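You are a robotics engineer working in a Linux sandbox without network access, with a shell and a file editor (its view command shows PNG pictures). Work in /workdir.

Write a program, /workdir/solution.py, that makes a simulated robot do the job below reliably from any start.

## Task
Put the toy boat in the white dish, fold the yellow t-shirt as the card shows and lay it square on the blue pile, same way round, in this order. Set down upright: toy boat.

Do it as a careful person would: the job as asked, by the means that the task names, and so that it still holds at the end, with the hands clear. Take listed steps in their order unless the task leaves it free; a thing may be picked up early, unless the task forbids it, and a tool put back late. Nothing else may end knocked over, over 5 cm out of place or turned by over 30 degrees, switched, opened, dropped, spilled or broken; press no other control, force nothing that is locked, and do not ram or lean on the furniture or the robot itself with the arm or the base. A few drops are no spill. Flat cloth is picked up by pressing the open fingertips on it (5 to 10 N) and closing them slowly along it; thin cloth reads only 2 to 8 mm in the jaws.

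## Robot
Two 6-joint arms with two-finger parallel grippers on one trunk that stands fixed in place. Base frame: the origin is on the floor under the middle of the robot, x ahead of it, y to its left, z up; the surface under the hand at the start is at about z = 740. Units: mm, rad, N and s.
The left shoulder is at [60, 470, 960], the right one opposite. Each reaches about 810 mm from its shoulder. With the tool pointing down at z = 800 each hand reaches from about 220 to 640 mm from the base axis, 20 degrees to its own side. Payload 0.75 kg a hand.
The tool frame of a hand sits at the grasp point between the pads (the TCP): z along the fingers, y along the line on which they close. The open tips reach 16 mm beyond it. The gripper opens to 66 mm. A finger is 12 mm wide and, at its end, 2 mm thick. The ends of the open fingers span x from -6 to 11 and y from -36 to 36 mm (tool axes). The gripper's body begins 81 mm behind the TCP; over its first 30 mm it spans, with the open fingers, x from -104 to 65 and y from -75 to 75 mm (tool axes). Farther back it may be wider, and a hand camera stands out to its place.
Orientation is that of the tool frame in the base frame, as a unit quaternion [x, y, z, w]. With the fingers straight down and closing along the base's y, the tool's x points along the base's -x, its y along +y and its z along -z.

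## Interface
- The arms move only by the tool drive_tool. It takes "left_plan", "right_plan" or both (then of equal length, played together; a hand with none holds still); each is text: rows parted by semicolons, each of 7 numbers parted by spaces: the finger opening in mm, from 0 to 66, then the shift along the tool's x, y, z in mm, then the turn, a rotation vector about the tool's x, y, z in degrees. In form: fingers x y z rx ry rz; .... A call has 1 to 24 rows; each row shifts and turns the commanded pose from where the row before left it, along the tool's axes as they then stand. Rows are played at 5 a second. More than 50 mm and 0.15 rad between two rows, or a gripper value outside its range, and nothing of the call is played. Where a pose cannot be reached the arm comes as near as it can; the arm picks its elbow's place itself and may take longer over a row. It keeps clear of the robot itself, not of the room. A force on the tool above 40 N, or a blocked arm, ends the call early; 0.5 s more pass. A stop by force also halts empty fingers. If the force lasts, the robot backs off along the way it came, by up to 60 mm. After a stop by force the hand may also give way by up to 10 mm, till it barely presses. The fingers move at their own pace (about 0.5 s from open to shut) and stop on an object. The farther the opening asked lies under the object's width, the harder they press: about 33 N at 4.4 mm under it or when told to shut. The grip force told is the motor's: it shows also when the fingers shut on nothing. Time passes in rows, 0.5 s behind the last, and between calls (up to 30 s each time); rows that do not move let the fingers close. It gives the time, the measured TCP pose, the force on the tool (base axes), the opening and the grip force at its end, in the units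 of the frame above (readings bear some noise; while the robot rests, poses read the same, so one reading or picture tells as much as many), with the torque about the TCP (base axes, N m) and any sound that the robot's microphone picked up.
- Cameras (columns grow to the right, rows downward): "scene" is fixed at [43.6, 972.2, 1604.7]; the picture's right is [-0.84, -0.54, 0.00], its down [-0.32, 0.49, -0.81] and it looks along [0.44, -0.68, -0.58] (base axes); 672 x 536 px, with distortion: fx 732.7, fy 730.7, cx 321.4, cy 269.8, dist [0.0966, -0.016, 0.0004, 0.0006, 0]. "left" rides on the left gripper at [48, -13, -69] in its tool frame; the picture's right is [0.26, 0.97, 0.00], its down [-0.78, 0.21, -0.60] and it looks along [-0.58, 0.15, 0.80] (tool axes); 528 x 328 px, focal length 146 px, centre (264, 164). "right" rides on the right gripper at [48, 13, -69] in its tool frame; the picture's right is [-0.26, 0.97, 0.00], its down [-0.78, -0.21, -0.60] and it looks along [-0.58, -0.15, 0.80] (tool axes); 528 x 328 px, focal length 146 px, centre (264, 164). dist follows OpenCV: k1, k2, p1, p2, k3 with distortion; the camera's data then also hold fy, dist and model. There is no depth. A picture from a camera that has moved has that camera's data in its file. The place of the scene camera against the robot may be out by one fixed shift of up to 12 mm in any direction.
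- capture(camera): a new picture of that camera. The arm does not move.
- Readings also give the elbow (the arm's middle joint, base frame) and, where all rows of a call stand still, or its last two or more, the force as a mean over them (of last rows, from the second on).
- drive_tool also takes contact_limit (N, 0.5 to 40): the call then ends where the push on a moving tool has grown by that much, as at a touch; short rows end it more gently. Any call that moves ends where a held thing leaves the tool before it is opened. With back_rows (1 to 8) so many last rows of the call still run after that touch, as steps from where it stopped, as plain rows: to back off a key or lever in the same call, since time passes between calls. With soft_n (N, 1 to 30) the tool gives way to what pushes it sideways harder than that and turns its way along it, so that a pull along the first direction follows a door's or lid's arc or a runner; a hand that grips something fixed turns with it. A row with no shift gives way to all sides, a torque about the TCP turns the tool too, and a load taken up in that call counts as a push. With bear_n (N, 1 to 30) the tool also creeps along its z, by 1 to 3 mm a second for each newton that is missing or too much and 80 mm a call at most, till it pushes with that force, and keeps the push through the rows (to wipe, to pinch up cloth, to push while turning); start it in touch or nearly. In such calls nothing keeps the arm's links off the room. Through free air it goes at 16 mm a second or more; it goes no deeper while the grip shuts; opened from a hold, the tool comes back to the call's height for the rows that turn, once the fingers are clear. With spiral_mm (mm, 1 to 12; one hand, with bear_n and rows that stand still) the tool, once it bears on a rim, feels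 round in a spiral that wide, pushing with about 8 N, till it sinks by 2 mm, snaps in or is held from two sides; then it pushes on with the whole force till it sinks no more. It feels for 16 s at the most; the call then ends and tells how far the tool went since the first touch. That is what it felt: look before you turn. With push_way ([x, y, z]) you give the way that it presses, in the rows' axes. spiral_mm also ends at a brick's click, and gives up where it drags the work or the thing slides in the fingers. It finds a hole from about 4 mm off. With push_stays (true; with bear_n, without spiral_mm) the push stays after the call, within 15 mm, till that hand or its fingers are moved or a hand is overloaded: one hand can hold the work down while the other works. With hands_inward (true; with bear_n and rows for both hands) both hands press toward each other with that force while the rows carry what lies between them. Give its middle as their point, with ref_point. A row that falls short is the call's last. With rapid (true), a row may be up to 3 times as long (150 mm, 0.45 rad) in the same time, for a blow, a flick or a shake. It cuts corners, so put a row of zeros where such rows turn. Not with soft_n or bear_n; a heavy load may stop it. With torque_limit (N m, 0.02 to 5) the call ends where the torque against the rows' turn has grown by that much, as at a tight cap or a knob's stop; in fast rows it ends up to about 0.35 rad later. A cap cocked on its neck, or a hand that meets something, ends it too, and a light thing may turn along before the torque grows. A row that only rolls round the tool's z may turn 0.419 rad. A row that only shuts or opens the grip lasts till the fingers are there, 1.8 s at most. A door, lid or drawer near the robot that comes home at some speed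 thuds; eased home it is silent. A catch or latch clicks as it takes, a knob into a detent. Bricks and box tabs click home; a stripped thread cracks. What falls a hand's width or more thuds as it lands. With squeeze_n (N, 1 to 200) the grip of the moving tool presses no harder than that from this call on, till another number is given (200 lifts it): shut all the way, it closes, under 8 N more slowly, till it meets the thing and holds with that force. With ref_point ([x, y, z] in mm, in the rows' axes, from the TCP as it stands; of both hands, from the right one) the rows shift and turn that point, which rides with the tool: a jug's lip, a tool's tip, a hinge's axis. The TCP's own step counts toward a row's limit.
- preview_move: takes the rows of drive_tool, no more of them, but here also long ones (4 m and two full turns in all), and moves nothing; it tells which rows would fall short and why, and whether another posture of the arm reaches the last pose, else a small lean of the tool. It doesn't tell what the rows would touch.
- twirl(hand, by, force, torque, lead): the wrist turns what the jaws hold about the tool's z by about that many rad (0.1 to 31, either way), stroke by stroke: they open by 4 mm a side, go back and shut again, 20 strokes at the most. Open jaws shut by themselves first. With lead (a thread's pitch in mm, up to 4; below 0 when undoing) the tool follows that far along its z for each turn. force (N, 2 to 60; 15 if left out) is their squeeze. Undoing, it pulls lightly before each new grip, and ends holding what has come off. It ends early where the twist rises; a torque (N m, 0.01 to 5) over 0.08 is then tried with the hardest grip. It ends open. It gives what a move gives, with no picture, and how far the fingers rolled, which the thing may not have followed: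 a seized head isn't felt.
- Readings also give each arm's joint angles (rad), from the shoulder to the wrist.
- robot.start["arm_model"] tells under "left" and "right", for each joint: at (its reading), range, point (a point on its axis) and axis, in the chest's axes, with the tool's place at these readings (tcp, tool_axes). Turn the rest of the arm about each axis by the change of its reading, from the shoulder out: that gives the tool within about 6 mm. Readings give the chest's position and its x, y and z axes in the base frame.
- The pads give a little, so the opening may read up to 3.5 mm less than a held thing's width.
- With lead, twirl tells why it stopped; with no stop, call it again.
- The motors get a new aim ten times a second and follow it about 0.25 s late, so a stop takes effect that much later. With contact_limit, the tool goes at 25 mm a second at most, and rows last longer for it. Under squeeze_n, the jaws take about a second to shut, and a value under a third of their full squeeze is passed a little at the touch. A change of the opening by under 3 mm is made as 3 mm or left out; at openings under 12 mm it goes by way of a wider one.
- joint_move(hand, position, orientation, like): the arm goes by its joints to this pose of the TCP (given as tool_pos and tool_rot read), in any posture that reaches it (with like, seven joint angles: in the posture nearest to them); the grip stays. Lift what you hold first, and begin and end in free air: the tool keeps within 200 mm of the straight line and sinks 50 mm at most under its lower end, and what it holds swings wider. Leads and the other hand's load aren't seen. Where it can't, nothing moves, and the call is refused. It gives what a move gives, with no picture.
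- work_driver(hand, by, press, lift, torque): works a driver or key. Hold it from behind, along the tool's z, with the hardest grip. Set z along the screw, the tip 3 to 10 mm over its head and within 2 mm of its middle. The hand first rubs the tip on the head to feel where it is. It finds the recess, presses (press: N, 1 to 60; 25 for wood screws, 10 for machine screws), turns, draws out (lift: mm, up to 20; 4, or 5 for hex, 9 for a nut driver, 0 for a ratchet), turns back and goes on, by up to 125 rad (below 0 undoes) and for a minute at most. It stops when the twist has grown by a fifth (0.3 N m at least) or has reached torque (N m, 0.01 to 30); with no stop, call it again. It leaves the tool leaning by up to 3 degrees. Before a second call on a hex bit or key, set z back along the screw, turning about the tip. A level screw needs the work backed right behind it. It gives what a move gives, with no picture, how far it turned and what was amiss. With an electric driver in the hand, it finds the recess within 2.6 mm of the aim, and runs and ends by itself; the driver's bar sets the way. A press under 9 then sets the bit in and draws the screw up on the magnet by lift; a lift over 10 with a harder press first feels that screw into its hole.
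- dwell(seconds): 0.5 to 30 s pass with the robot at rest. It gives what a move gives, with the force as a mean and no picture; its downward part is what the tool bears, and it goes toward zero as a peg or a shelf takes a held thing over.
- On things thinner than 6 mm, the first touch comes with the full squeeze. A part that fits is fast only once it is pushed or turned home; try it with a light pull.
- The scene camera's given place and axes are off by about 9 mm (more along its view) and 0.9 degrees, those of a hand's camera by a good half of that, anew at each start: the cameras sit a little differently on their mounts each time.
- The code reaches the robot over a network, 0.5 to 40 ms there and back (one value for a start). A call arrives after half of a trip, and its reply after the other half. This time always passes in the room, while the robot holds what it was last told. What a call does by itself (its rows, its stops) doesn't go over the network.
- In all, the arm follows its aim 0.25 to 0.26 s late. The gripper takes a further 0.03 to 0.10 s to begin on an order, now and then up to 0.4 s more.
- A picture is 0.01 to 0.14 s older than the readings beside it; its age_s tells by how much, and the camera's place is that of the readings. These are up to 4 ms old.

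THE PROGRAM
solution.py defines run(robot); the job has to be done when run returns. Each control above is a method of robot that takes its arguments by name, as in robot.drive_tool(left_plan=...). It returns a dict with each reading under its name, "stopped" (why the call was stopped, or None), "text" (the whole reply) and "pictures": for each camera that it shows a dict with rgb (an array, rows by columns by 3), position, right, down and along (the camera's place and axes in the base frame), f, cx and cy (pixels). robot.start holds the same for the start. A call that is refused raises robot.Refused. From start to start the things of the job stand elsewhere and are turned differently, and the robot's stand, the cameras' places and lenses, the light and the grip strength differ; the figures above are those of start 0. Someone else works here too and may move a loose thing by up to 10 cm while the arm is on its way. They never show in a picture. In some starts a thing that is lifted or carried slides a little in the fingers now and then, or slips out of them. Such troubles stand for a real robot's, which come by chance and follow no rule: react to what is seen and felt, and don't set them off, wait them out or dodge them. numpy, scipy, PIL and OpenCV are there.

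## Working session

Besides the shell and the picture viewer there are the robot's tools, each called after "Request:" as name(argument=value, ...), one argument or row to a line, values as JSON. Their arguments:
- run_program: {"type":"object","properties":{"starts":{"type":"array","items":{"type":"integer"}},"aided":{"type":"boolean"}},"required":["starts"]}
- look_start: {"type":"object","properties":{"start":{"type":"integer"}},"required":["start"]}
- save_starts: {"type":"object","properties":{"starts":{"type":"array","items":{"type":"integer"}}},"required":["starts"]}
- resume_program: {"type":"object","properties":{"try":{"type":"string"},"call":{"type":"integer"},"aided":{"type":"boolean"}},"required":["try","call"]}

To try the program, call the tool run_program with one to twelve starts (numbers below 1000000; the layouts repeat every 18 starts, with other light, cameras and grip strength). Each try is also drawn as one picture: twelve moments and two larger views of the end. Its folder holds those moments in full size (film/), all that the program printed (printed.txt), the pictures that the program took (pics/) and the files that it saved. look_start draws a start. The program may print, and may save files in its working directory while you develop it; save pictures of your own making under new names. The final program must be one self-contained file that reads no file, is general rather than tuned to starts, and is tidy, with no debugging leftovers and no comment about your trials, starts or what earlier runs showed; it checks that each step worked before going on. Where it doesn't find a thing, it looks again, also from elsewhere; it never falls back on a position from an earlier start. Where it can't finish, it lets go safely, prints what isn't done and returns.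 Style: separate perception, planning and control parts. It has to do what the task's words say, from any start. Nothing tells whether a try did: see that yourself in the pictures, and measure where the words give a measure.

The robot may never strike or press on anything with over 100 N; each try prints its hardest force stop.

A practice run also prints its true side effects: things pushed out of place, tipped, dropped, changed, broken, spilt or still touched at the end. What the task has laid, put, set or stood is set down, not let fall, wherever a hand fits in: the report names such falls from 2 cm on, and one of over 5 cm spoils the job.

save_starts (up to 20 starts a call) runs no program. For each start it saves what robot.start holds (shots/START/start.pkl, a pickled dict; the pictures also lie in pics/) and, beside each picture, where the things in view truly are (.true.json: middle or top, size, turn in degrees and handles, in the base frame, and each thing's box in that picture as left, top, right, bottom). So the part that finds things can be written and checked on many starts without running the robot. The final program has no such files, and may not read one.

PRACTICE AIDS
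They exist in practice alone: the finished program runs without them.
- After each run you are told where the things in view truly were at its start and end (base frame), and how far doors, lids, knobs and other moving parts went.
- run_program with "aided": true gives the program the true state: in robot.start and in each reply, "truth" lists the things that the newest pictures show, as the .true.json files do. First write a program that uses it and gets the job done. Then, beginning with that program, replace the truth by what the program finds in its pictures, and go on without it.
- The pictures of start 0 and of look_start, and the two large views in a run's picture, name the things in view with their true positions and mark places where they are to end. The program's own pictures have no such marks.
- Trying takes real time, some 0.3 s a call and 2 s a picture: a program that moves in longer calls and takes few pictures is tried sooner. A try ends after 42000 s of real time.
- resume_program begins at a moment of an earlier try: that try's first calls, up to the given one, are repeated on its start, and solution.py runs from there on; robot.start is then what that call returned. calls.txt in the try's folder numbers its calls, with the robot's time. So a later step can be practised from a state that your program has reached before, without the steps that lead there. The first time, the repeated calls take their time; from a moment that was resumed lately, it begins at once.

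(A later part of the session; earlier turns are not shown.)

```bash
cd /workdir/dev; cat src/p30_calib.py src/p40_see.py src/p45_find.py
```

```text
# ======================================================================================
# Perception: cameras and their calibration
# ======================================================================================

class Shot:
    """A picture of a hand's camera, with the readings at which it was taken."""

    def __init__(self, hand, picture, tool, opening):
        self.hand, self.opening = hand, opening
        self.rgb = np.asarray(picture["rgb"])
        self.focal = picture["f"]
        self.centre = np.array([picture["cx"], picture["cy"]]) - 0.5
        self.joints = inverse(hand, tool)
        axes = Rotation.from_matrix(np.array([picture[k] for k in ("right", "down", "along")]).T).as_matrix()
        self.mount = Pose(tool.R.T @ (picture["position"] - tool.p), tool.R.T @ axes)
        self.place(np.zeros(12))

    def place(self, errors):
        """Sets the camera's pose from six joint offsets and the mount's shift and turn."""
        tool = forward(self.hand, self.joints + errors[:6])
        self.position = tool.p + tool.R @ (self.mount.p + errors[6:9])
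        self.axes = tool.R @ from_rotvec(errors[9:]) @ self.mount.R
        return self

    def local_rays(self, pixels):
        return unit(at_height((np.asarray(pixels, float) - self.centre) / self.focal, 1.0))

    def rays(self, pixels):
        return self.local_rays(pixels) @ self.axes.T

    def on_plane(self, pixels, z):
        rays = self.rays(pixels)
        return self.position + rays * ((z - self.position[2]) / np.minimum(rays[..., 2:], -1e-3))

    def project(self, points):
        local = (points - self.position) @ self.axes
        depth = local[..., 2:]
        return np.where(depth > 5, local[..., :2] / np.maximum(depth, 5) * self.focal + self.centre, -1e4)


def features(shot):
    """SIFT points of the room, as pixels and descriptors; the black robot is left out."""
    top = shot.rgb.max(axis=2).astype(int)
    black = ((top < 45) & (top - shot.rgb.min(axis=2) < 10)).astype(np.uint8)
    free = 1 - cv2.dilate(cv2.morphologyEx(black, cv2.MORPH_OPEN, np.ones((7, 7))), np.ones((11, 11)))
    grey = cv2.resize(cv2.cvtColor(shot.rgb, cv2.COLOR_RGB2GRAY), None, fx=1.5, fy=1.5,
                      interpolation=cv2.INTER_CUBIC)
    sift = cv2.SIFT_create(1200, contrastThreshold=0.02, enable_precise_upscale=True)
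    points, words = sift.detectAndCompute(grey, cv2.resize(free, grey.shape[::-1]))
    if len(points) < 2:
        return np.zeros((0, 2)), np.zeros((0, 128), np.float32)
    pixels = (np.array([point.pt for point in points]) + 0.5) / 1.5 - 0.5
    return pixels, np.sqrt(words / np.maximum(words.sum(axis=1, keepdims=True), 1))


class Matches:
    """Points of the room that were recognised in two pictures each."""

    def __init__(self, shots):
        self.shots = shots
        found = [features(shot) for shot in shots]
        index, rays = [], []
        for a, b in itertools.combinations(range(len(shots)), 2):
            (pixels_a, words_a), (pixels_b, words_b) = found[a], found[b]
            if min(len(words_a), len(words_b)) < 2 or norm(shots[a].position - shots[b].position) < 30:
                continue
            gap = 2 - 2 * words_a @ words_b.T
            best, least = gap.argmin(axis=1), np.partition(gap, 1, axis=1)
            keep = (least[:, 0] < 0.6 * least[:, 1]) & (gap.argmin(axis=0)[best] == np.arange(len(best)))
            index.append(np.tile([a, b], (keep.sum(), 1)))
            rays.append(np.stack([shots[a].local_rays(pixels_a[keep]),
                                  shots[b].local_rays(pixels_b[best[keep]])], axis=1))
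        self.index, self.local = np.concatenate(index), np.concatenate(rays)

    def _lines(self):
        positions = np.array([shot.position for shot in self.shots])[self.index]
        axes = np.array([shot.axes for shot in self.shots])[self.index]
        return positions, np.einsum("nkij,nkj->nki", axes, self.local)

    def misses(self):
        """The angle by which the two rays of each match pass each other."""
        positions, rays = self._lines()
        normals = np.cross(unit(positions[:, 1] - positions[:, 0])[:, None], rays)
        return (normals[:, 0] * rays[:, 1]).sum(axis=1) / np.sqrt((normals ** 2).sum(axis=(1, 2)) + 1e-4)

    def points(self):
        """Where the rays of the good, well separated matches cross."""
        positions, rays = self._lines()
        normal = np.cross(rays[:, 0], rays[:, 1])
        across = np.cross(positions[:, 1] - positions[:, 0], rays[:, 1])
        along = (across * normal).sum(axis=1) / np.maximum(norm(normal) ** 2, 1e-9)
        keep = (np.abs(self.misses()) < 0.003) & (norm(normal) > 0.15) & (along > 50)
        return (positions[:, 0] + rays[:, 0] * along[:, None])[keep]


ERROR_SPREAD = np.array([0.017, 0.006, 0.006, 0.05, 0.035, 0.025, 4.5, 4.5, 4.5, 0.008, 0.008, 0.008])


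def calibrate(matches):
    """Each arm's joint offsets and camera mount, such that the matched rays meet."""
    def errors_of(x):
        return dict(zip(HANDS, x.reshape(2, -1) * ERROR_SPREAD))

    def misses(x):
        errors = errors_of(x)
        for shot in matches.shots:
            shot.place(errors[shot.hand])
        return matches.misses()

    x = np.zeros(2 * len(ERROR_SPREAD))
    for scale in np.geomspace(0.05, 0.0015, 16).tolist() + [0.0015] * 4:
        miss = misses(x)
        slope = np.array([(misses(x + step) - miss) / 1e-3 for step in np.eye(len(x)) * 1e-3]).T
        weight = 0.15 / scale ** 2 / (1 + (miss / scale) ** 2) ** 2
        x -= np.linalg.solve((slope.T * weight) @ slope + np.eye(len(x)), slope.T @ (weight * miss) + x)
    return errors_of(x), int(np.sum(np.abs(misses(x)) < 0.003))


# ======================================================================================
# Perception: views from above
# ======================================================================================

def clear_of_fingers(shots):
    """The part of a hand camera's picture that its open fingers leave free."""
    stack = np.array([cv2.blur(shot.rgb, (3, 3)) for shot in shots]).astype(int)
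    level = stack.max(axis=3)
    black = (level < 90) & (level - stack.min(axis=3) < 12 + level // 8)
    fingers = (black.mean(axis=0) > 0.7).astype(np.uint8)
    fingers[:70] = 0
    fingers = cv2.dilate(cv2.morphologyEx(fingers, cv2.MORPH_OPEN, np.ones((3, 3))), np.ones((11, 11)))
    return np.cumsum(fingers, axis=0) == 0


class Grid:
    """Square cells over a part of the table; rows run along x, columns along y."""

    def __init__(self, low, high, cell):
        self.low, self.cell = np.array(low, float), cell
        self.shape = tuple(np.ceil((np.array(high) - self.low) / cell).astype(int) + 1)
        self.xy = self.low + np.moveaxis(np.indices(self.shape), 0, -1) * cell

    @classmethod
    def around(cls, centre, radius, cell):
        return cls(np.asarray(centre)[:2] - radius, np.asarray(centre)[:2] + radius, cell)

    def sample(self, values, points, outside=0.0):
        index = (np.asarray(points, float)[..., :2] - self.low) / self.cell
        flat = ndimage.map_coordinates(np.asarray(values, np.float32), index.reshape(-1, 2).T, order=1, cval=outside)
        return flat.reshape(index.shape[:-1])

    def fill(self, polygon):
        mask = np.zeros(self.shape, np.uint8)
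        corners = np.round((np.asarray(polygon)[:, 1::-1] - self.low[::-1]) / self.cell * 16).astype(np.int32)
        return cv2.fillPoly(mask, [corners], 1, shift=4) > 0

    def depth(self, mask):
        """Distance to the mask's outline: positive inside it, negative outside."""
        inner, outer = (cv2.distanceTransform(m.astype(np.uint8), cv2.DIST_L2, 0) for m in (mask, ~mask))
        return np.clip((inner - outer + np.where(mask, -0.5, 0.5)) * self.cell, -2000, 2000)

    def disc(self, radius):
        size = 2 * int(round(radius / self.cell)) + 1
        return cv2.getStructuringElement(cv2.MORPH_ELLIPSE, (size, size))

    def opened(self, mask, radius):
        return cv2.morphologyEx(mask.astype(np.uint8), cv2.MORPH_OPEN, self.disc(radius)) > 0

    def closed(self, mask, radius):
        return cv2.morphologyEx(mask.astype(np.uint8), cv2.MORPH_CLOSE, self.disc(radius)) > 0

    def area(self, mask):
        return mask.sum() * self.cell ** 2


def largest(mask):
    labels, count = ndimage.label(mask)
    return labels == 1 + np.bincount(labels.ravel())[1:].argmax() if count else mask


def flatten(shot, grid, z):
    """A picture laid onto the level plane at z, and how well it shows each cell (0: not at all)."""
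    points = at_height(grid.xy, z)
    pixels = shot.project(points).astype(np.float32)
    picture = cv2.remap(shot.colour, pixels, None, cv2.INTER_CUBIC)
    seen = cv2.remap(shot.free, pixels, None, cv2.INTER_LINEAR)
    sight = shot.position - points
    steepness = np.maximum(sight[..., 2], 0) / norm(sight)
    return picture, (seen * steepness ** 4 * (300 / norm(sight)) ** 2).astype(np.float32)


def mosaic(shots, grid, z, sharpness=4):
    """The pictures merged on a level plane, each cell mostly from the one that shows it best."""
    total, weights = np.zeros(grid.shape + (3,)), np.zeros(grid.shape)
    for shot in shots:
        picture, quality = flatten(shot, grid, z)
        weight = quality.astype(float) ** sharpness
        total += picture * weight[..., None]
        weights += weight
    return (total / np.maximum(weights, 1e-300)[..., None]).astype(np.float32), weights ** (1 / sharpness)


def table_colour(rgb, free):
    """The commonest bright and nearly neutral colour in a picture."""
    pixels = rgb[free].astype(float)[::7] + 1
    top = pixels.max(axis=1)
    pale = pixels[(top > 60) & (top - pixels.min(axis=1) < 0.3 * top)]
    return np.median(pale, axis=0) if len(pale) > 300 else None


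class Eyes:
    """Takes calibrated pictures whose colours are scaled so that the table is near (1, 1, 1)."""

    def __init__(self, arms, shots, errors):
        self.arms, self.errors = arms, errors
        self.free, self.tint = {}, {}
        for hand in HANDS:
            own = [shot for shot in shots if shot.hand == hand]
            clear = clear_of_fingers(own)
            inside = cv2.distanceTransform(np.pad(clear, 1).astype(np.uint8), cv2.DIST_L2, 3)[1:-1, 1:-1]
            self.free[hand] = np.clip((inside - 2) / 14, 0, 1)
            colours = [table_colour(shot.rgb, clear) for shot in own]
            self.tint[hand] = np.median([c for c in colours if c is not None], axis=0)
        for shot in shots:
            self.develop(shot)

    def develop(self, shot):
        shot.colour = (shot.rgb / self.tint[shot.hand]).astype(np.float32)
        level = shot.colour.max(axis=2)
        black = (level < 0.42) & (level - shot.colour.min(axis=2) < 0.06 + 0.15 * level)
        black = cv2.dilate(cv2.morphologyEx(black.astype(np.uint8), cv2.MORPH_OPEN, np.ones((5, 5))), np.ones((5, 5)))
        shot.free = self.free[shot.hand] * np.where(black, 0.05, 1).astype(np.float32)
        return shot.place(self.errors[shot.hand])

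    def shoot(self, hand):
        return self.develop(self.arms.capture(hand))


# ======================================================================================
# Perception: the things on the table
# ======================================================================================

class Placed:
    """Converts between the table's axes and those of a thing with a `centre` and a `yaw`."""

    def local(self, points):
        return turned(np.asarray(points)[..., :2] - self.centre, -self.yaw)

    def world(self, points):
        return self.centre + turned(points, self.yaw)


class Frame(Placed, namedtuple("Frame", "centre yaw")):
    """Level axes."""


class Box(Placed, namedtuple("Box", "centre yaw size")):
    """A level rectangle; its first side runs along `yaw`."""

    @classmethod
    def around(cls, points):
        centre, size, angle = cv2.minAreaRect(np.asarray(points, np.float32))
        box = cls(np.array(centre), np.radians(angle), np.array(size))
        return box if size[0] >= size[1] else cls(box.centre, box.yaw + np.pi / 2, box.size[::-1])

    def reversed(self):
        return self._replace(yaw=wrap(self.yaw + np.pi))

    def corners(self, margin=0.0):
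        return self.world(np.array([[1, 1], [1, -1], [-1, -1], [-1, 1]]) * (self.size / 2 + margin))

    def distance(self, points):
        """Distance to the rectangle's outline, negative inside it."""
        beyond = np.abs(self.local(points)) - self.size / 2
        return norm(np.maximum(beyond, 0)) + np.minimum(beyond.max(axis=-1), 0)


def excess(picture, channel, over):
    """By which share of it one colour channel exceeds another."""
    return (picture[..., channel] - picture[..., over]) / (np.maximum(picture[..., channel], 0) + 0.05)


def is_red(picture):
    return excess(picture, 0, 1) > 0.45


def is_blue(picture):
    return excess(picture, 2, 0) > 0.3


def is_yellow(picture):
    return (excess(picture, 1, 2) > 0.37) & ~is_red(picture)


def blobs(mask):
    labels, count = ndimage.label(mask)
    return [labels == label for label in range(1, count + 1)]


def hull(grid, mask):
    return cv2.convexHull(grid.xy[mask].astype(np.float32))[:, 0].astype(float)


ROOM = Grid((40, -860), (960, 700), 4.0)
BENCH = Grid((120, -620), (840, 580), 2.5)


def find_table(shots):
    """The outline of the table top."""
    picture, _ = mosaic(shots, ROOM, TABLE_Z)
    level = picture.max(axis=2)
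    pale = (level > 0.55) & (level - picture.min(axis=2) < 0.16 * level)
    top = largest(ROOM.opened(pale | is_blue(picture) | is_yellow(picture), 24))
    return hull(ROOM, top) if top.any() else None


def find_card(points):
    """The ground that the leaning card stands on, from points on its printed face."""
    points = points[(points[:, 2] > TABLE_Z + 40) & (points[:, 2] < TABLE_Z + 280) & (norm(points[:, :2]) < 1200)]
    if len(points) < 60:
        return None
    trios = points[np.random.default_rng(0).integers(len(points), size=(300, 3))]
    normals = np.cross(trios[:, 1] - trios[:, 0], trios[:, 2] - trios[:, 0])
    near = np.abs(((points[:, None] - trios[:, 0]) * unit(normals)).sum(axis=2)) < 8
    face = points[near[:, np.argmax(near.sum(axis=0) * (norm(normals) > 1))]]
    middle = face.mean(axis=0)
    normal = np.linalg.svd(face - middle, full_matrices=False)[2][2]
    normal *= np.sign(-normal[:2] @ middle[:2])
    back = -unit(normal[:2])
    foot = middle[:2] - back * (middle[2] - TABLE_Z) * normal[2] / norm(normal[:2])
    low, high = np.percentile((face[:, :2] - foot) @ left_of(back), [1, 99])
    return Box(foot + back * 85 + left_of(back) * (low + high) / 2, heading(back), np.array([170, high - low + 90]))


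def find_pile(shots, z):
    """The top shirt of the blue pile; the box's yaw points to its collar."""
    rough = largest(ROOM.opened(is_blue(mosaic(shots, ROOM, z)[0]), 32))
    if ROOM.area(rough) < 15000:
        return None
    grid = Grid.around(ROOM.xy[rough].mean(axis=0), 210, 1.5)
    picture, _ = mosaic(shots, grid, z)
    blue = largest(grid.opened(is_blue(picture), 4))
    lit = picture[..., 2] > 0.55 * np.median(picture[blue, 2])
    top = ndimage.binary_fill_holes(largest(grid.opened(blue & lit, 4)))
    pile = Box.around(grid.xy[top])
    along, across = np.moveaxis(pile.local(grid.xy), -1, 0)
    neckline = grid.fill(hull(grid, top)) & ~top & (np.abs(across) < pile.size[1] / 4)
    return pile if np.sign(along[neckline]).sum() > 0 else pile.reversed()


def whiteness(shots, grid):
    """How bright the table is at the height of the dish's rim, and where that is seen."""
    picture, quality = mosaic(shots, grid, TABLE_Z + 18)
    return cv2.GaussianBlur(picture.min(axis=2), None, 0.7), quality > 0


def along_sides(box, margin):
    """Points along each of a box's four sides, so far outside them."""
    corners = box.corners(margin)
    return np.linspace(corners, np.roll(corners, 1, axis=0), 14)[2:-2]


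def find_dish(shots, grid, keep_out):
    """The rim of the dish: the bright, rounded rectangle that best stands out from the table."""
    white, seen = whiteness(shots, grid)
    best, best_contrast = None, 1.08
    for level in np.arange(0.85, 1.7, 0.05):
        bright = grid.opened(ndimage.binary_fill_holes((white > level) & seen), 12)
        for blob in blobs(bright):
            if not 5000 < grid.area(blob) < 25000:
                continue
            box = Box.around(grid.xy[blob])
            if (grid.area(blob) < 0.85 * box.size.prod() or box.size[0] > 1.7 * box.size[1]
                    or any(thing.distance(box.centre) < 30 for thing in keep_out)):
                continue
            inner, outer = (grid.sample(white, along_sides(box, margin)).mean(axis=0) for margin in (-2, 5))
            contrast = np.sort(inner / np.maximum(outer, 0.1))[:2].mean()
            if contrast > best_contrast:
                best, best_contrast = box, contrast
    return best


def rim_shows(shot, dish):
    """Whether the dish is still in its place, from a close picture that shows only part of it."""
    grid = Grid.around(dish.centre, 110, 1.0)
    white, seen = whiteness([shot], grid)
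    across = np.array([along_sides(dish, margin) for margin in range(-14, 15, 2)])
    shown = (grid.sample(seen & (white > 0.35), across) > 0.99).all(axis=0)
    profile = grid.sample(white, across[:, shown])
    steps = (profile[:-3] / profile[3:]).max(axis=0)
    print('rim', shown.sum(), np.round(np.percentile(steps, [10, 30, 50, 70]) * 100) if shown.any() else None)  #DBG
    return shown.sum() < 5 or np.median(steps) > 1.2


def find_boat(shots, grid, deck_z):
    """The boat's hull: a red blob of its size that isn't a print on the shirt. Yaw points to the bow."""
    picture, _ = mosaic(shots, grid, deck_z)
    red, yellow = is_red(picture), is_yellow(picture)
    hulls = []
    for blob in blobs(grid.closed(red, 10)):
        if grid.area(blob) > 200:
            box = Box.around(grid.xy[blob])
            around = np.abs(box.distance(grid.xy) - 12) < 8
            if 25 < box.size[0] < 100 and 14 < box.size[1] < 60 and yellow[around].mean() < 0.5:
                hulls.append(blob)
    if not hulls:
        return None
    points = grid.xy[grid.fill(hull(grid, max(hulls, key=np.sum)))]
    yaw = heading(np.linalg.eigh(np.cov(points.T))[1][:, 1])
    low, high = (f(turned(points, -yaw), axis=0) for f in (np.min, np.max))
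    boat = Box(turned((low + high) / 2, yaw), yaw, high - low)
    return boat if boat.local(points)[:, 0].mean() < 0 else boat.reversed()


def find_yellow(shots, room, z):
    """Where the yellow shirt lies, as a mask on the ROOM grid."""
    yellow = is_yellow(mosaic(shots, ROOM, z)[0]) & (room.card.distance(ROOM.xy) > 0)
    yellow &= ROOM.depth(ROOM.fill(room.table)) > -40
    return ndimage.binary_fill_holes(largest(ROOM.closed(ROOM.opened(yellow, 8), 8)))


Room = namedtuple("Room", "table card pile dish")


def find_room(shots, points):
    """The things that the arms must keep clear of; None if one of them isn't found."""
    table, card, pile = find_table(shots), find_card(points), find_pile(shots, PILE_TOP)
    if table is None or card is None or pile is None:
        return None
    dish = find_dish(shots, BENCH, [card, pile])
    return dish and Room(table, card, pile, dish)
```

```bash
cd /workdir/dev; cat src/p47_shirt.py src/p50_plan.py
```

```text
# ======================================================================================
# Perception: the yellow shirt
# ======================================================================================
# The shirt's frame has its origin between the collar's tips; u runs to the hem, v to the left.

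LENGTH, HALF_WIDTH, ARMPIT = 432.0, 158.0, 185.0
CLOTH = Grid((60, -620), (780, 520), 2.0)


def traced(corners, spacing=10.0):
    """Evenly spaced points along a polyline."""
    corners = np.asarray(corners, float)
    way = np.concatenate([[0], np.cumsum(norm(np.diff(corners, axis=0)))])
    at = np.linspace(0, way[-1], int(way[-1] / spacing) + 2)
    return np.column_stack([np.interp(at, way, corners[:, k]) for k in (0, 1)])


def mirrored(points):
    return np.asarray(points, float) * [1, -1]


HALF_COLLAR = traced([(13, 0), (10, 25), (1, 49), (15, 65)], 5)
COLLAR = np.vstack([HALF_COLLAR, mirrored(HALF_COLLAR)])
SHOULDER_SEAM = traced([(20, 75), (30, 100), (42, 130)])
SIDE_SEAM = traced([(ARMPIT + 20, HALF_WIDTH), (LENGTH - 30, HALF_WIDTH)])
HEM = traced([(LENGTH, -130), (LENGTH, 130)])
FLAT_OUTLINE = np.vstack([COLLAR, SHOULDER_SEAM, mirrored(SHOULDER_SEAM), SIDE_SEAM, mirrored(SIDE_SEAM), HEM])


HEM_END = np.vstack([HEM, SIDE_SEAM[-12:], mirrored(SIDE_SEAM[-12:])])
HEM_PANEL = Grid((LENGTH - 130, -130), (LENGTH - 34, 130), 4.0).xy.reshape(-1, 2)

Grasp = namedtuple("Grasp", "point inward facing", defaults=(None,))


def hem_frame(left, right):
    """The frame of a shirt with the hem's corners at these points."""
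    yaw = heading(left - right) - np.pi / 2
    return Frame((left + right) / 2 - LENGTH * direction(yaw), yaw)


def outline_of(mask):
    """Points round a mask on the CLOTH grid, 4 mm apart and anticlockwise, and the inward normal at each."""
    cells = max(cv2.findContours(mask.astype(np.uint8), cv2.RETR_EXTERNAL, cv2.CHAIN_APPROX_NONE)[0], key=len)
    ring = CLOTH.xy[cells[:, 0, 1], cells[:, 0, 0]]
    ring = ndimage.gaussian_filter1d(traced(np.vstack([ring, ring[:1]]), 4.0)[:-1], 2.0, axis=0, mode="wrap")
    return ring, turned(unit(np.roll(ring, -2, axis=0) - np.roll(ring, 2, axis=0)), np.pi / 2)


def folded_box(mask, yaw):
    """The rectangle that the edges of a folded shirt follow, with its long sides about along `yaw`."""
    ring, inward = outline_of(CLOTH.fill(hull(CLOTH, CLOTH.opened(mask, 6))))
    for _ in range(3):
        askew = wrap(2 * (heading(inward.T) - yaw) + np.pi) / 2
        yaw += np.average(askew, weights=np.exp(-(askew / 0.3) ** 2))
    low, high = np.percentile(turned(ring, -yaw), [7, 93], axis=0)
    return Box(turned((low + high) / 2, yaw), yaw, high - low)


def blue_mask(shots, z):
    picture, quality = mosaic(shots, CLOTH, z)
    return CLOTH.opened(is_blue(picture) & (quality > 0), 2)


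def yellow_mask(shots, z):
    picture, quality = mosaic(shots, CLOTH, z)
    return CLOTH.opened(is_yellow(picture) & (quality > 0), 2)


def slopes(function):
    """The Jacobian of a function that is only smooth over whole millimetres."""
    return lambda x: np.array([function(x + h) - function(x - h) for h in np.eye(len(x))]).T / 2


class Cloth:
    """The yellow shirt as seen from above. Its outline is what the pictures agree on at height z."""

    def __init__(self, shots, room, z):
        self.shots, self.z = shots, z  #DBG
        own = (room.card.distance(CLOTH.xy) > 0) & (room.dish.distance(CLOTH.xy) > -5)
        off_pile = room.pile.distance(CLOTH.xy) > 12
        votes, prints, weights = np.zeros((3,) + CLOTH.shape)
        for shot in shots:
            picture, quality = flatten(shot, CLOTH, z)
            yellow = CLOTH.opened(is_yellow(picture) & own & (quality > 0), 2)
            coloured = is_red(picture) & own | is_blue(picture) & off_pile
            printed = coloured & (CLOTH.depth(yellow) > -30) & (room.dish.distance(CLOTH.xy) > 0)
            shirt = CLOTH.closed(yellow | printed, 4)
            shirt |= (CLOTH.depth(CLOTH.depth(shirt) > -70) > 70) & (CLOTH.depth(CLOTH.opened(printed, 4)) > -80)
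            votes += quality * ndimage.binary_fill_holes(shirt)
            prints += quality * printed
            weights += quality
        self.mask = ndimage.binary_fill_holes(largest(CLOTH.opened(votes > 0.72 * weights, 4)))
        self.printed = CLOTH.area(self.mask & (prints > 0.4 * weights))
        self.depth_map = CLOTH.depth(self.mask)
        self.points = CLOTH.xy[self.mask]
        picture = mosaic(shots, CLOTH, z)[0]
        self.shade = np.log(np.maximum(picture[..., :2].mean(axis=2), 0.02))
        self.emblem = CLOTH.xy[largest(is_red(picture) & own & (self.depth_map > -25) & (self.shade > -2.5))]
        if CLOTH.area(self.mask) < 8000:
            raise Mishap("the shirt is not where it was expected")

    def depth(self, points):
        return CLOTH.sample(self.depth_map, points, -500.0)

    def fit(self, outline, guess):
        """The frame near `guess` that lays the outline's points best onto the cloth's edge."""
        def misses(x):
            return self.depth(Frame(x[:2], x[2] / 200).world(outline))

        x = np.append(guess.centre, guess.yaw * 200)
        for scale in (25.0, 8.0, 3.0):
            x = least_squares(misses, x, loss="cauchy", f_scale=scale, jac=slopes(misses)).x
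        return Frame(x[:2], x[2] / 200)

    def agreement(self, outline, frame, within=9.0):
        """The share of an outline that lies on the cloth's edge."""
        return np.mean(np.abs(self.depth(frame.world(outline))) < within)

    def creasing(self, points):
        """How strongly folds show in the shading at these points; about 0.04 for smooth cloth."""
        relief = cv2.GaussianBlur(self.shade, None, 1.0) - cv2.GaussianBlur(self.shade, None, 4.0)
        return np.percentile(np.abs(CLOTH.sample(relief, points)), 97)

    def stitched_edge(self):
        """The longest stretch of the outline that has a hem's stitching beside it, as points."""
        ring, inward = outline_of(self.mask)
        shade = CLOTH.sample(self.shade, ring[:, None] + inward[:, None] * np.arange(1.0, 27.0)[:, None])
        line = np.minimum(shade[:, :-10], shade[:, 10:]) - shade[:, 5:-5]
        line = ndimage.median_filter(ndimage.uniform_filter1d(line, 5, axis=0, mode="wrap").max(axis=1), 9, mode="wrap")
        bend = np.abs(wrap(np.roll(heading(inward.T), 4) - np.roll(heading(inward.T), -4)))
        stitched = (line > 0.022) & (bend < 0.6)
        start = np.argmin(stitched)
        return np.roll(ring, -start, axis=0)[largest(np.roll(stitched, -start))]

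    def tips(self):
        """The corners and lobes that stick out, as (tip, inward direction, sharpness)."""
        cover = cv2.filter2D(self.mask.astype(np.float32), -1, CLOTH.disc(44) / CLOTH.disc(44).sum())
        rim = CLOTH.xy[self.mask & (self.depth_map < 3)]
        sharpness = 0.5 - CLOTH.sample(cover, rim)
        found = []
        for k in np.argsort(-sharpness):
            if sharpness[k] > 0.1 and all(norm(rim[k] - tip) > 55 for tip, _, _ in found):
                near = self.points[norm(self.points - rim[k]) < 44]
                found.append((rim[k], heading(near.mean(axis=0) - rim[k]), sharpness[k]))
        return found

    def fitted_hem(self):
        """The shirt's frame by the outline of a smooth hem and the side seams next to it, or None."""
        best, best_score = None, 0.85
        for (a, _, _), (b, _, _) in itertools.permutations(self.tips(), 2):
            if 1.6 * HALF_WIDTH < norm(a - b) < 2.2 * HALF_WIDTH:
                frame = hem_frame(a, b)
                score = np.mean(self.depth(frame.world(HEM_PANEL)) > 0) ** 2
                if score > 0.6:
                    frame = self.fit(HEM_END, frame)
                    score *= self.agreement(HEM_END, frame, 14.0) * min(0.06 / self.creasing(frame.world(HEM_PANEL)), 1)
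                    if score > best_score:
                        best, best_score = frame, score
        return best

    def stitched_hem(self):
        """The shirt's frame by stitching that runs from one corner to another, farther than on a cuff; or None."""
        stitches, tips = self.stitched_edge(), np.array([tip for tip, _, _ in self.tips()])
        if len(stitches) < 45 or len(tips) < 2:
            return None
        gaps = norm(tips[:, None] - stitches[[-1, 0]])
        left, right = tips[gaps.argmin(axis=0)]
        return hem_frame(left, right) if gaps.min(axis=0).max() < 90 and 215 < norm(left - right) < 345 else None

    def edge(self, frame, u, side):
        """How far the cloth reaches to one side of a frame's axis at u (side +1: left, -1: right)."""
        local = frame.local(self.points)
        return (side * local[np.abs(local[:, 0] - u) < 6, 1]).max(initial=0.0)

    def farthest(self, way, among=None, band=18.0):
        """A point just inside the cloth where it reaches out farthest in a direction."""
        points = self.points if among is None else self.points[among]
        reach = points @ unit(way)
        tip = points[np.argmax(reach)]
        return points[(reach > reach.max() - band) & (norm(points - tip) < 2.5 * band)].mean(axis=0)


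# ======================================================================================
# Planning: poses of the hands
# ======================================================================================

CAMERA_MOUNT = np.array([48.0, 0.0, -69.0])
DISH_FLOOR, DISH_RIM, BOAT_TOP, HEAP_HEIGHT = 5.0, 22.0, 41.0, 85.0


def least_lean(hand, pose_at, most=1.65):
    """The first of the poses pose_at(lean) that the arm reaches, or None."""
    for lean in np.arange(0.0, most, 0.02):
        pose = pose_at(lean)
        if within_span(hand, pose):
            return pose if reachable(hand, pose) else None
    return None


def headroom(pose, room):
    """How far the gripper's body stays above the table, the pile, the dish with the boat, and the leaning card."""
    points = body_points(pose)
    card_face = TABLE_Z + 3 * (room.card.local(points)[:, 0] + room.card.size[0] / 2)
    in_dish = room.dish.distance(points)
    floor = np.select([room.card.distance(points) < 0, room.pile.distance(points) < 8, in_dish < -15, in_dish < 8],
                      [card_face, PILE_TOP, TABLE_Z + BOAT_TOP, TABLE_Z + DISH_RIM], TABLE_Z)
    return (points[:, 2] - floor).min()


def pinch_choices(room, hand, grasp, z):
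    """(cost, pose) with both fingertips level; cheap ones are upright and close along the wanted direction."""
    tip, toward, closing = at_height(grasp.point, z), azimuth(hand, grasp.point), grasp.inward
    yaws, leans = np.meshgrid(closing + np.radians(np.arange(0, 360, 15)), np.arange(-0.6, 0.95, 0.06))
    askew = np.abs(wrap(yaws - toward))
    cost = 0.6 * wrap(2 * (yaws + np.pi / 2 - closing)) ** 2 / 4 + leans ** 2 + 0.01 * askew
    if grasp.facing is not None:
        cost[np.abs(wrap(yaws - grasp.facing)) > 1.2] = np.inf
    setback = np.moveaxis(direction(yaws) * np.sin(leans), 0, -1) * (WRIST_TO_TCP + TCP_TO_TIP)
    cost[(norm(tip[:2] - SHOULDER[hand][:2] - setback) > WRIST_SPAN) | (askew > 2.1)] = np.inf
    choices = []
    for k in np.flatnonzero(np.isfinite(cost)):
        pose = tip_pose(tip, tool_axes(yaws.flat[k], leans.flat[k]))
        clear = headroom(pose, room) if reachable(hand, pose) else 0.0
        if clear > 2:
            choices.append((cost.flat[k] + 0.05 * max(16 - clear, 0), pose))
    return sorted(choices, key=lambda choice: choice[0])


def pinch_poses(room, grasps, z, holding={}):
    """Poses for one or two hands that pinch, clear of each other and of a hand that is holding; or None."""
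    choices = {hand: pinch_choices(room, hand, grasp, z) for hand, grasp in grasps.items()}
    if len(grasps) + len(holding) > 1:
        choices = {hand: own[:40] + own[40::4] for hand, own in choices.items()}
    choices.update({hand: [(0.0, pose)] for hand, pose in holding.items()})
    for choice in sorted(itertools.product(*choices.values()), key=lambda pair: sum(c[0] for c in pair)):
        poses = [pose for _, pose in choice]
        if len(poses) == 1 or hand_gap(*poses) > 16:
            return dict(zip(grasps, poses))
    return None


def off_the_things(room, grasp):
    """The grasp moved into the cloth as far as it takes for the fingers to miss the pile and the dish."""
    for inset in np.arange(0.0, 61.0, 5.0):
        point = inside(grasp, inset).point
        if room.pile.distance(point) > 36 and room.dish.distance(point) > 24 and point[0] > 212:
            return inside(grasp, inset)
    return None


def inside(grasp, inset):
    return grasp._replace(point=grasp.point + direction(grasp.inward) * inset)


def view_pose(hand, target, distance, yaw=None):
    """Has the hand's camera look at a point, from as steeply above as it can."""
    toward = azimuth(hand, target)

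    def pose_at(lean):
        axes = tool_axes(toward if yaw is None else yaw, lean, toward)
        sight = axes @ unit([-0.07, 0.0, 1.0])
        return Pose(np.asarray(target, float) - sight * distance - axes @ CAMERA_MOUNT, axes)

    pose = least_lean(hand, pose_at, 1.2) or made_reachable(hand, pose_at(0.3))
    if pose is None:
        raise OutOfReach("a place can't be looked at")
    return pose


# ======================================================================================
# Planning: the boat
# ======================================================================================

DECK_Z = TABLE_Z + 15

Berth = namedtuple("Berth", "centre z yaw cost")
Carry = namedtuple("Carry", "hand take stand")


def boat_grip(hand, tip, yaw, pitch):
    """A pose that closes across a hull lying along `yaw`, rolled only as far as the reach demands."""
    side = yaw + np.copysign(np.pi / 2, wrap(azimuth(hand, tip) - yaw))
    roll_axis = np.array([np.sin(side), -np.cos(side), 0.0])
    return least_lean(hand, lambda roll: tip_pose(tip + UP * 20 * np.sin(roll),
                                                  from_rotvec(roll_axis * roll) @ tool_axes(yaw, pitch)), 0.6)


def plan_boat_carry(hand, boat, berths):
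    """Poses to take the boat and to stand it in one of the berths, with the jaws as level as can be."""
    hold = np.array([-0.1 * boat.size[0], 0.0])
    best, best_cost = None, np.inf
    for flip, pitch in itertools.product((0, np.pi), np.arange(0.0, 0.8, 0.1)):
        take = boat_grip(hand, at_height(boat.world(hold), TABLE_Z + 5), boat.yaw + flip, pitch)
        if take is None or abs(wrap(boat.yaw + flip - azimuth(hand, boat.centre))) > 2.0:
            continue
        for berth, nod in itertools.product(berths, (0.0, -0.15, 0.15, -0.3, 0.3)):
            cost = take.R[2, 1] ** 2 + 0.1 * pitch ** 2 + nod ** 2 + berth.cost
            if cost < best_cost:
                tip = at_height(berth.centre + turned(hold, berth.yaw - flip), berth.z + 5 + 20 * abs(nod))
                stand = boat_grip(hand, tip, berth.yaw, pitch + nod)
                if stand is not None and cost + stand.R[2, 1] ** 2 < best_cost:
                    best, best_cost = Carry(hand, take, stand), cost + stand.R[2, 1] ** 2
    return best


def plan_boat(room, shirt, boat):
    """Straight into the dish if one hand can do that well, else first to where the other takes over."""
    nearest = min(HANDS, key=lambda hand: norm(room.dish.centre - SHOULDER[hand][:2]))
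    direct = plan_boat_carry(nearest, boat, dish_berths(nearest, room.dish))
    if direct is not None and abs(direct.take.R[2, 1]) < 0.33:
        return direct
    return plan_boat_carry(other(nearest), boat, handover_berths(other(nearest), room, shirt, boat)) or direct


def dish_berths(hand, dish):
    return [Berth(dish.centre, TABLE_Z + DISH_FLOOR, azimuth(hand, dish.centre) + off, 0.02 * abs(off))
            for off in (0, -0.3, 0.3, -0.6, 0.6)]


def handover_berths(hand, room, shirt, boat):
    """Free spots on the table where the other hand can take the boat over and go on to the dish."""
    taker, spots = other(hand), ROOM.xy[::5, ::5].reshape(-1, 2)
    heap = ROOM.depth(shirt)
    free = np.minimum.reduce([room.dish.distance(spots), room.pile.distance(spots), -ROOM.sample(heap, spots),
                              room.card.distance(spots) - 40, ROOM.sample(ROOM.depth(ROOM.fill(room.table)), spots)])
    reach = np.maximum(*(norm(spots - SHOULDER[h][:2]) for h in HANDS))
    over_heap = (ROOM.sample(heap, np.linspace(spots, room.dish.centre, 8)) > 0).mean(axis=0)
    way = norm(spots - boat.centre) + norm(spots - room.dish.centre)
    cost = (np.maximum(reach - 600, 0) + 6 * np.maximum(45 - free, 0) + 0.5 * way + 400 * over_heap) / 1000
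    berths = []
    for index in np.argsort(cost)[:12]:
        spot = spots[index]
        lean = max(norm(spot - SHOULDER[taker][:2]) - 560, 0) / 220
        for yaw in np.radians(np.arange(-45, 46, 15)):
            roll = lean * np.sin(yaw - azimuth(taker, spot))
            berths.append(Berth(spot, TABLE_Z, yaw, cost[index] + roll ** 2))
    return berths


def obstacle_heights(room, shirt):
    """How high a carried boat has to be over each cell of the ROOM grid."""
    heights = np.zeros(ROOM.shape)
    for near, height in ((room.dish.distance(ROOM.xy) < 55, DISH_RIM),
                         (room.pile.distance(ROOM.xy) < 55, PILE_TOP - TABLE_Z + 8),
                         (ROOM.depth(shirt) > -35, HEAP_HEIGHT)):
        heights[near] = np.maximum(heights[near], height)
    return heights


def low_route(start, end, heights):
    """Points from start to end, as (x, y, lift), that go round high things rather than over them."""
    best, best_cost = None, np.inf
    share = np.linspace(0, 1, int(norm(end - start) / 30) + 3)
    for bulge in np.arange(-120, 121, 15):
        points = start + np.outer(share, end - start) + np.outer(np.sin(np.pi * share), left_of(unit(end - start))) * bulge
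        lift = ndimage.maximum_filter1d(ROOM.sample(heights, points), 3) + 16
        cost = lift.sum() + abs(bulge)
        if cost < best_cost:
            best, best_cost = np.column_stack([points, lift]), cost
    return best
```

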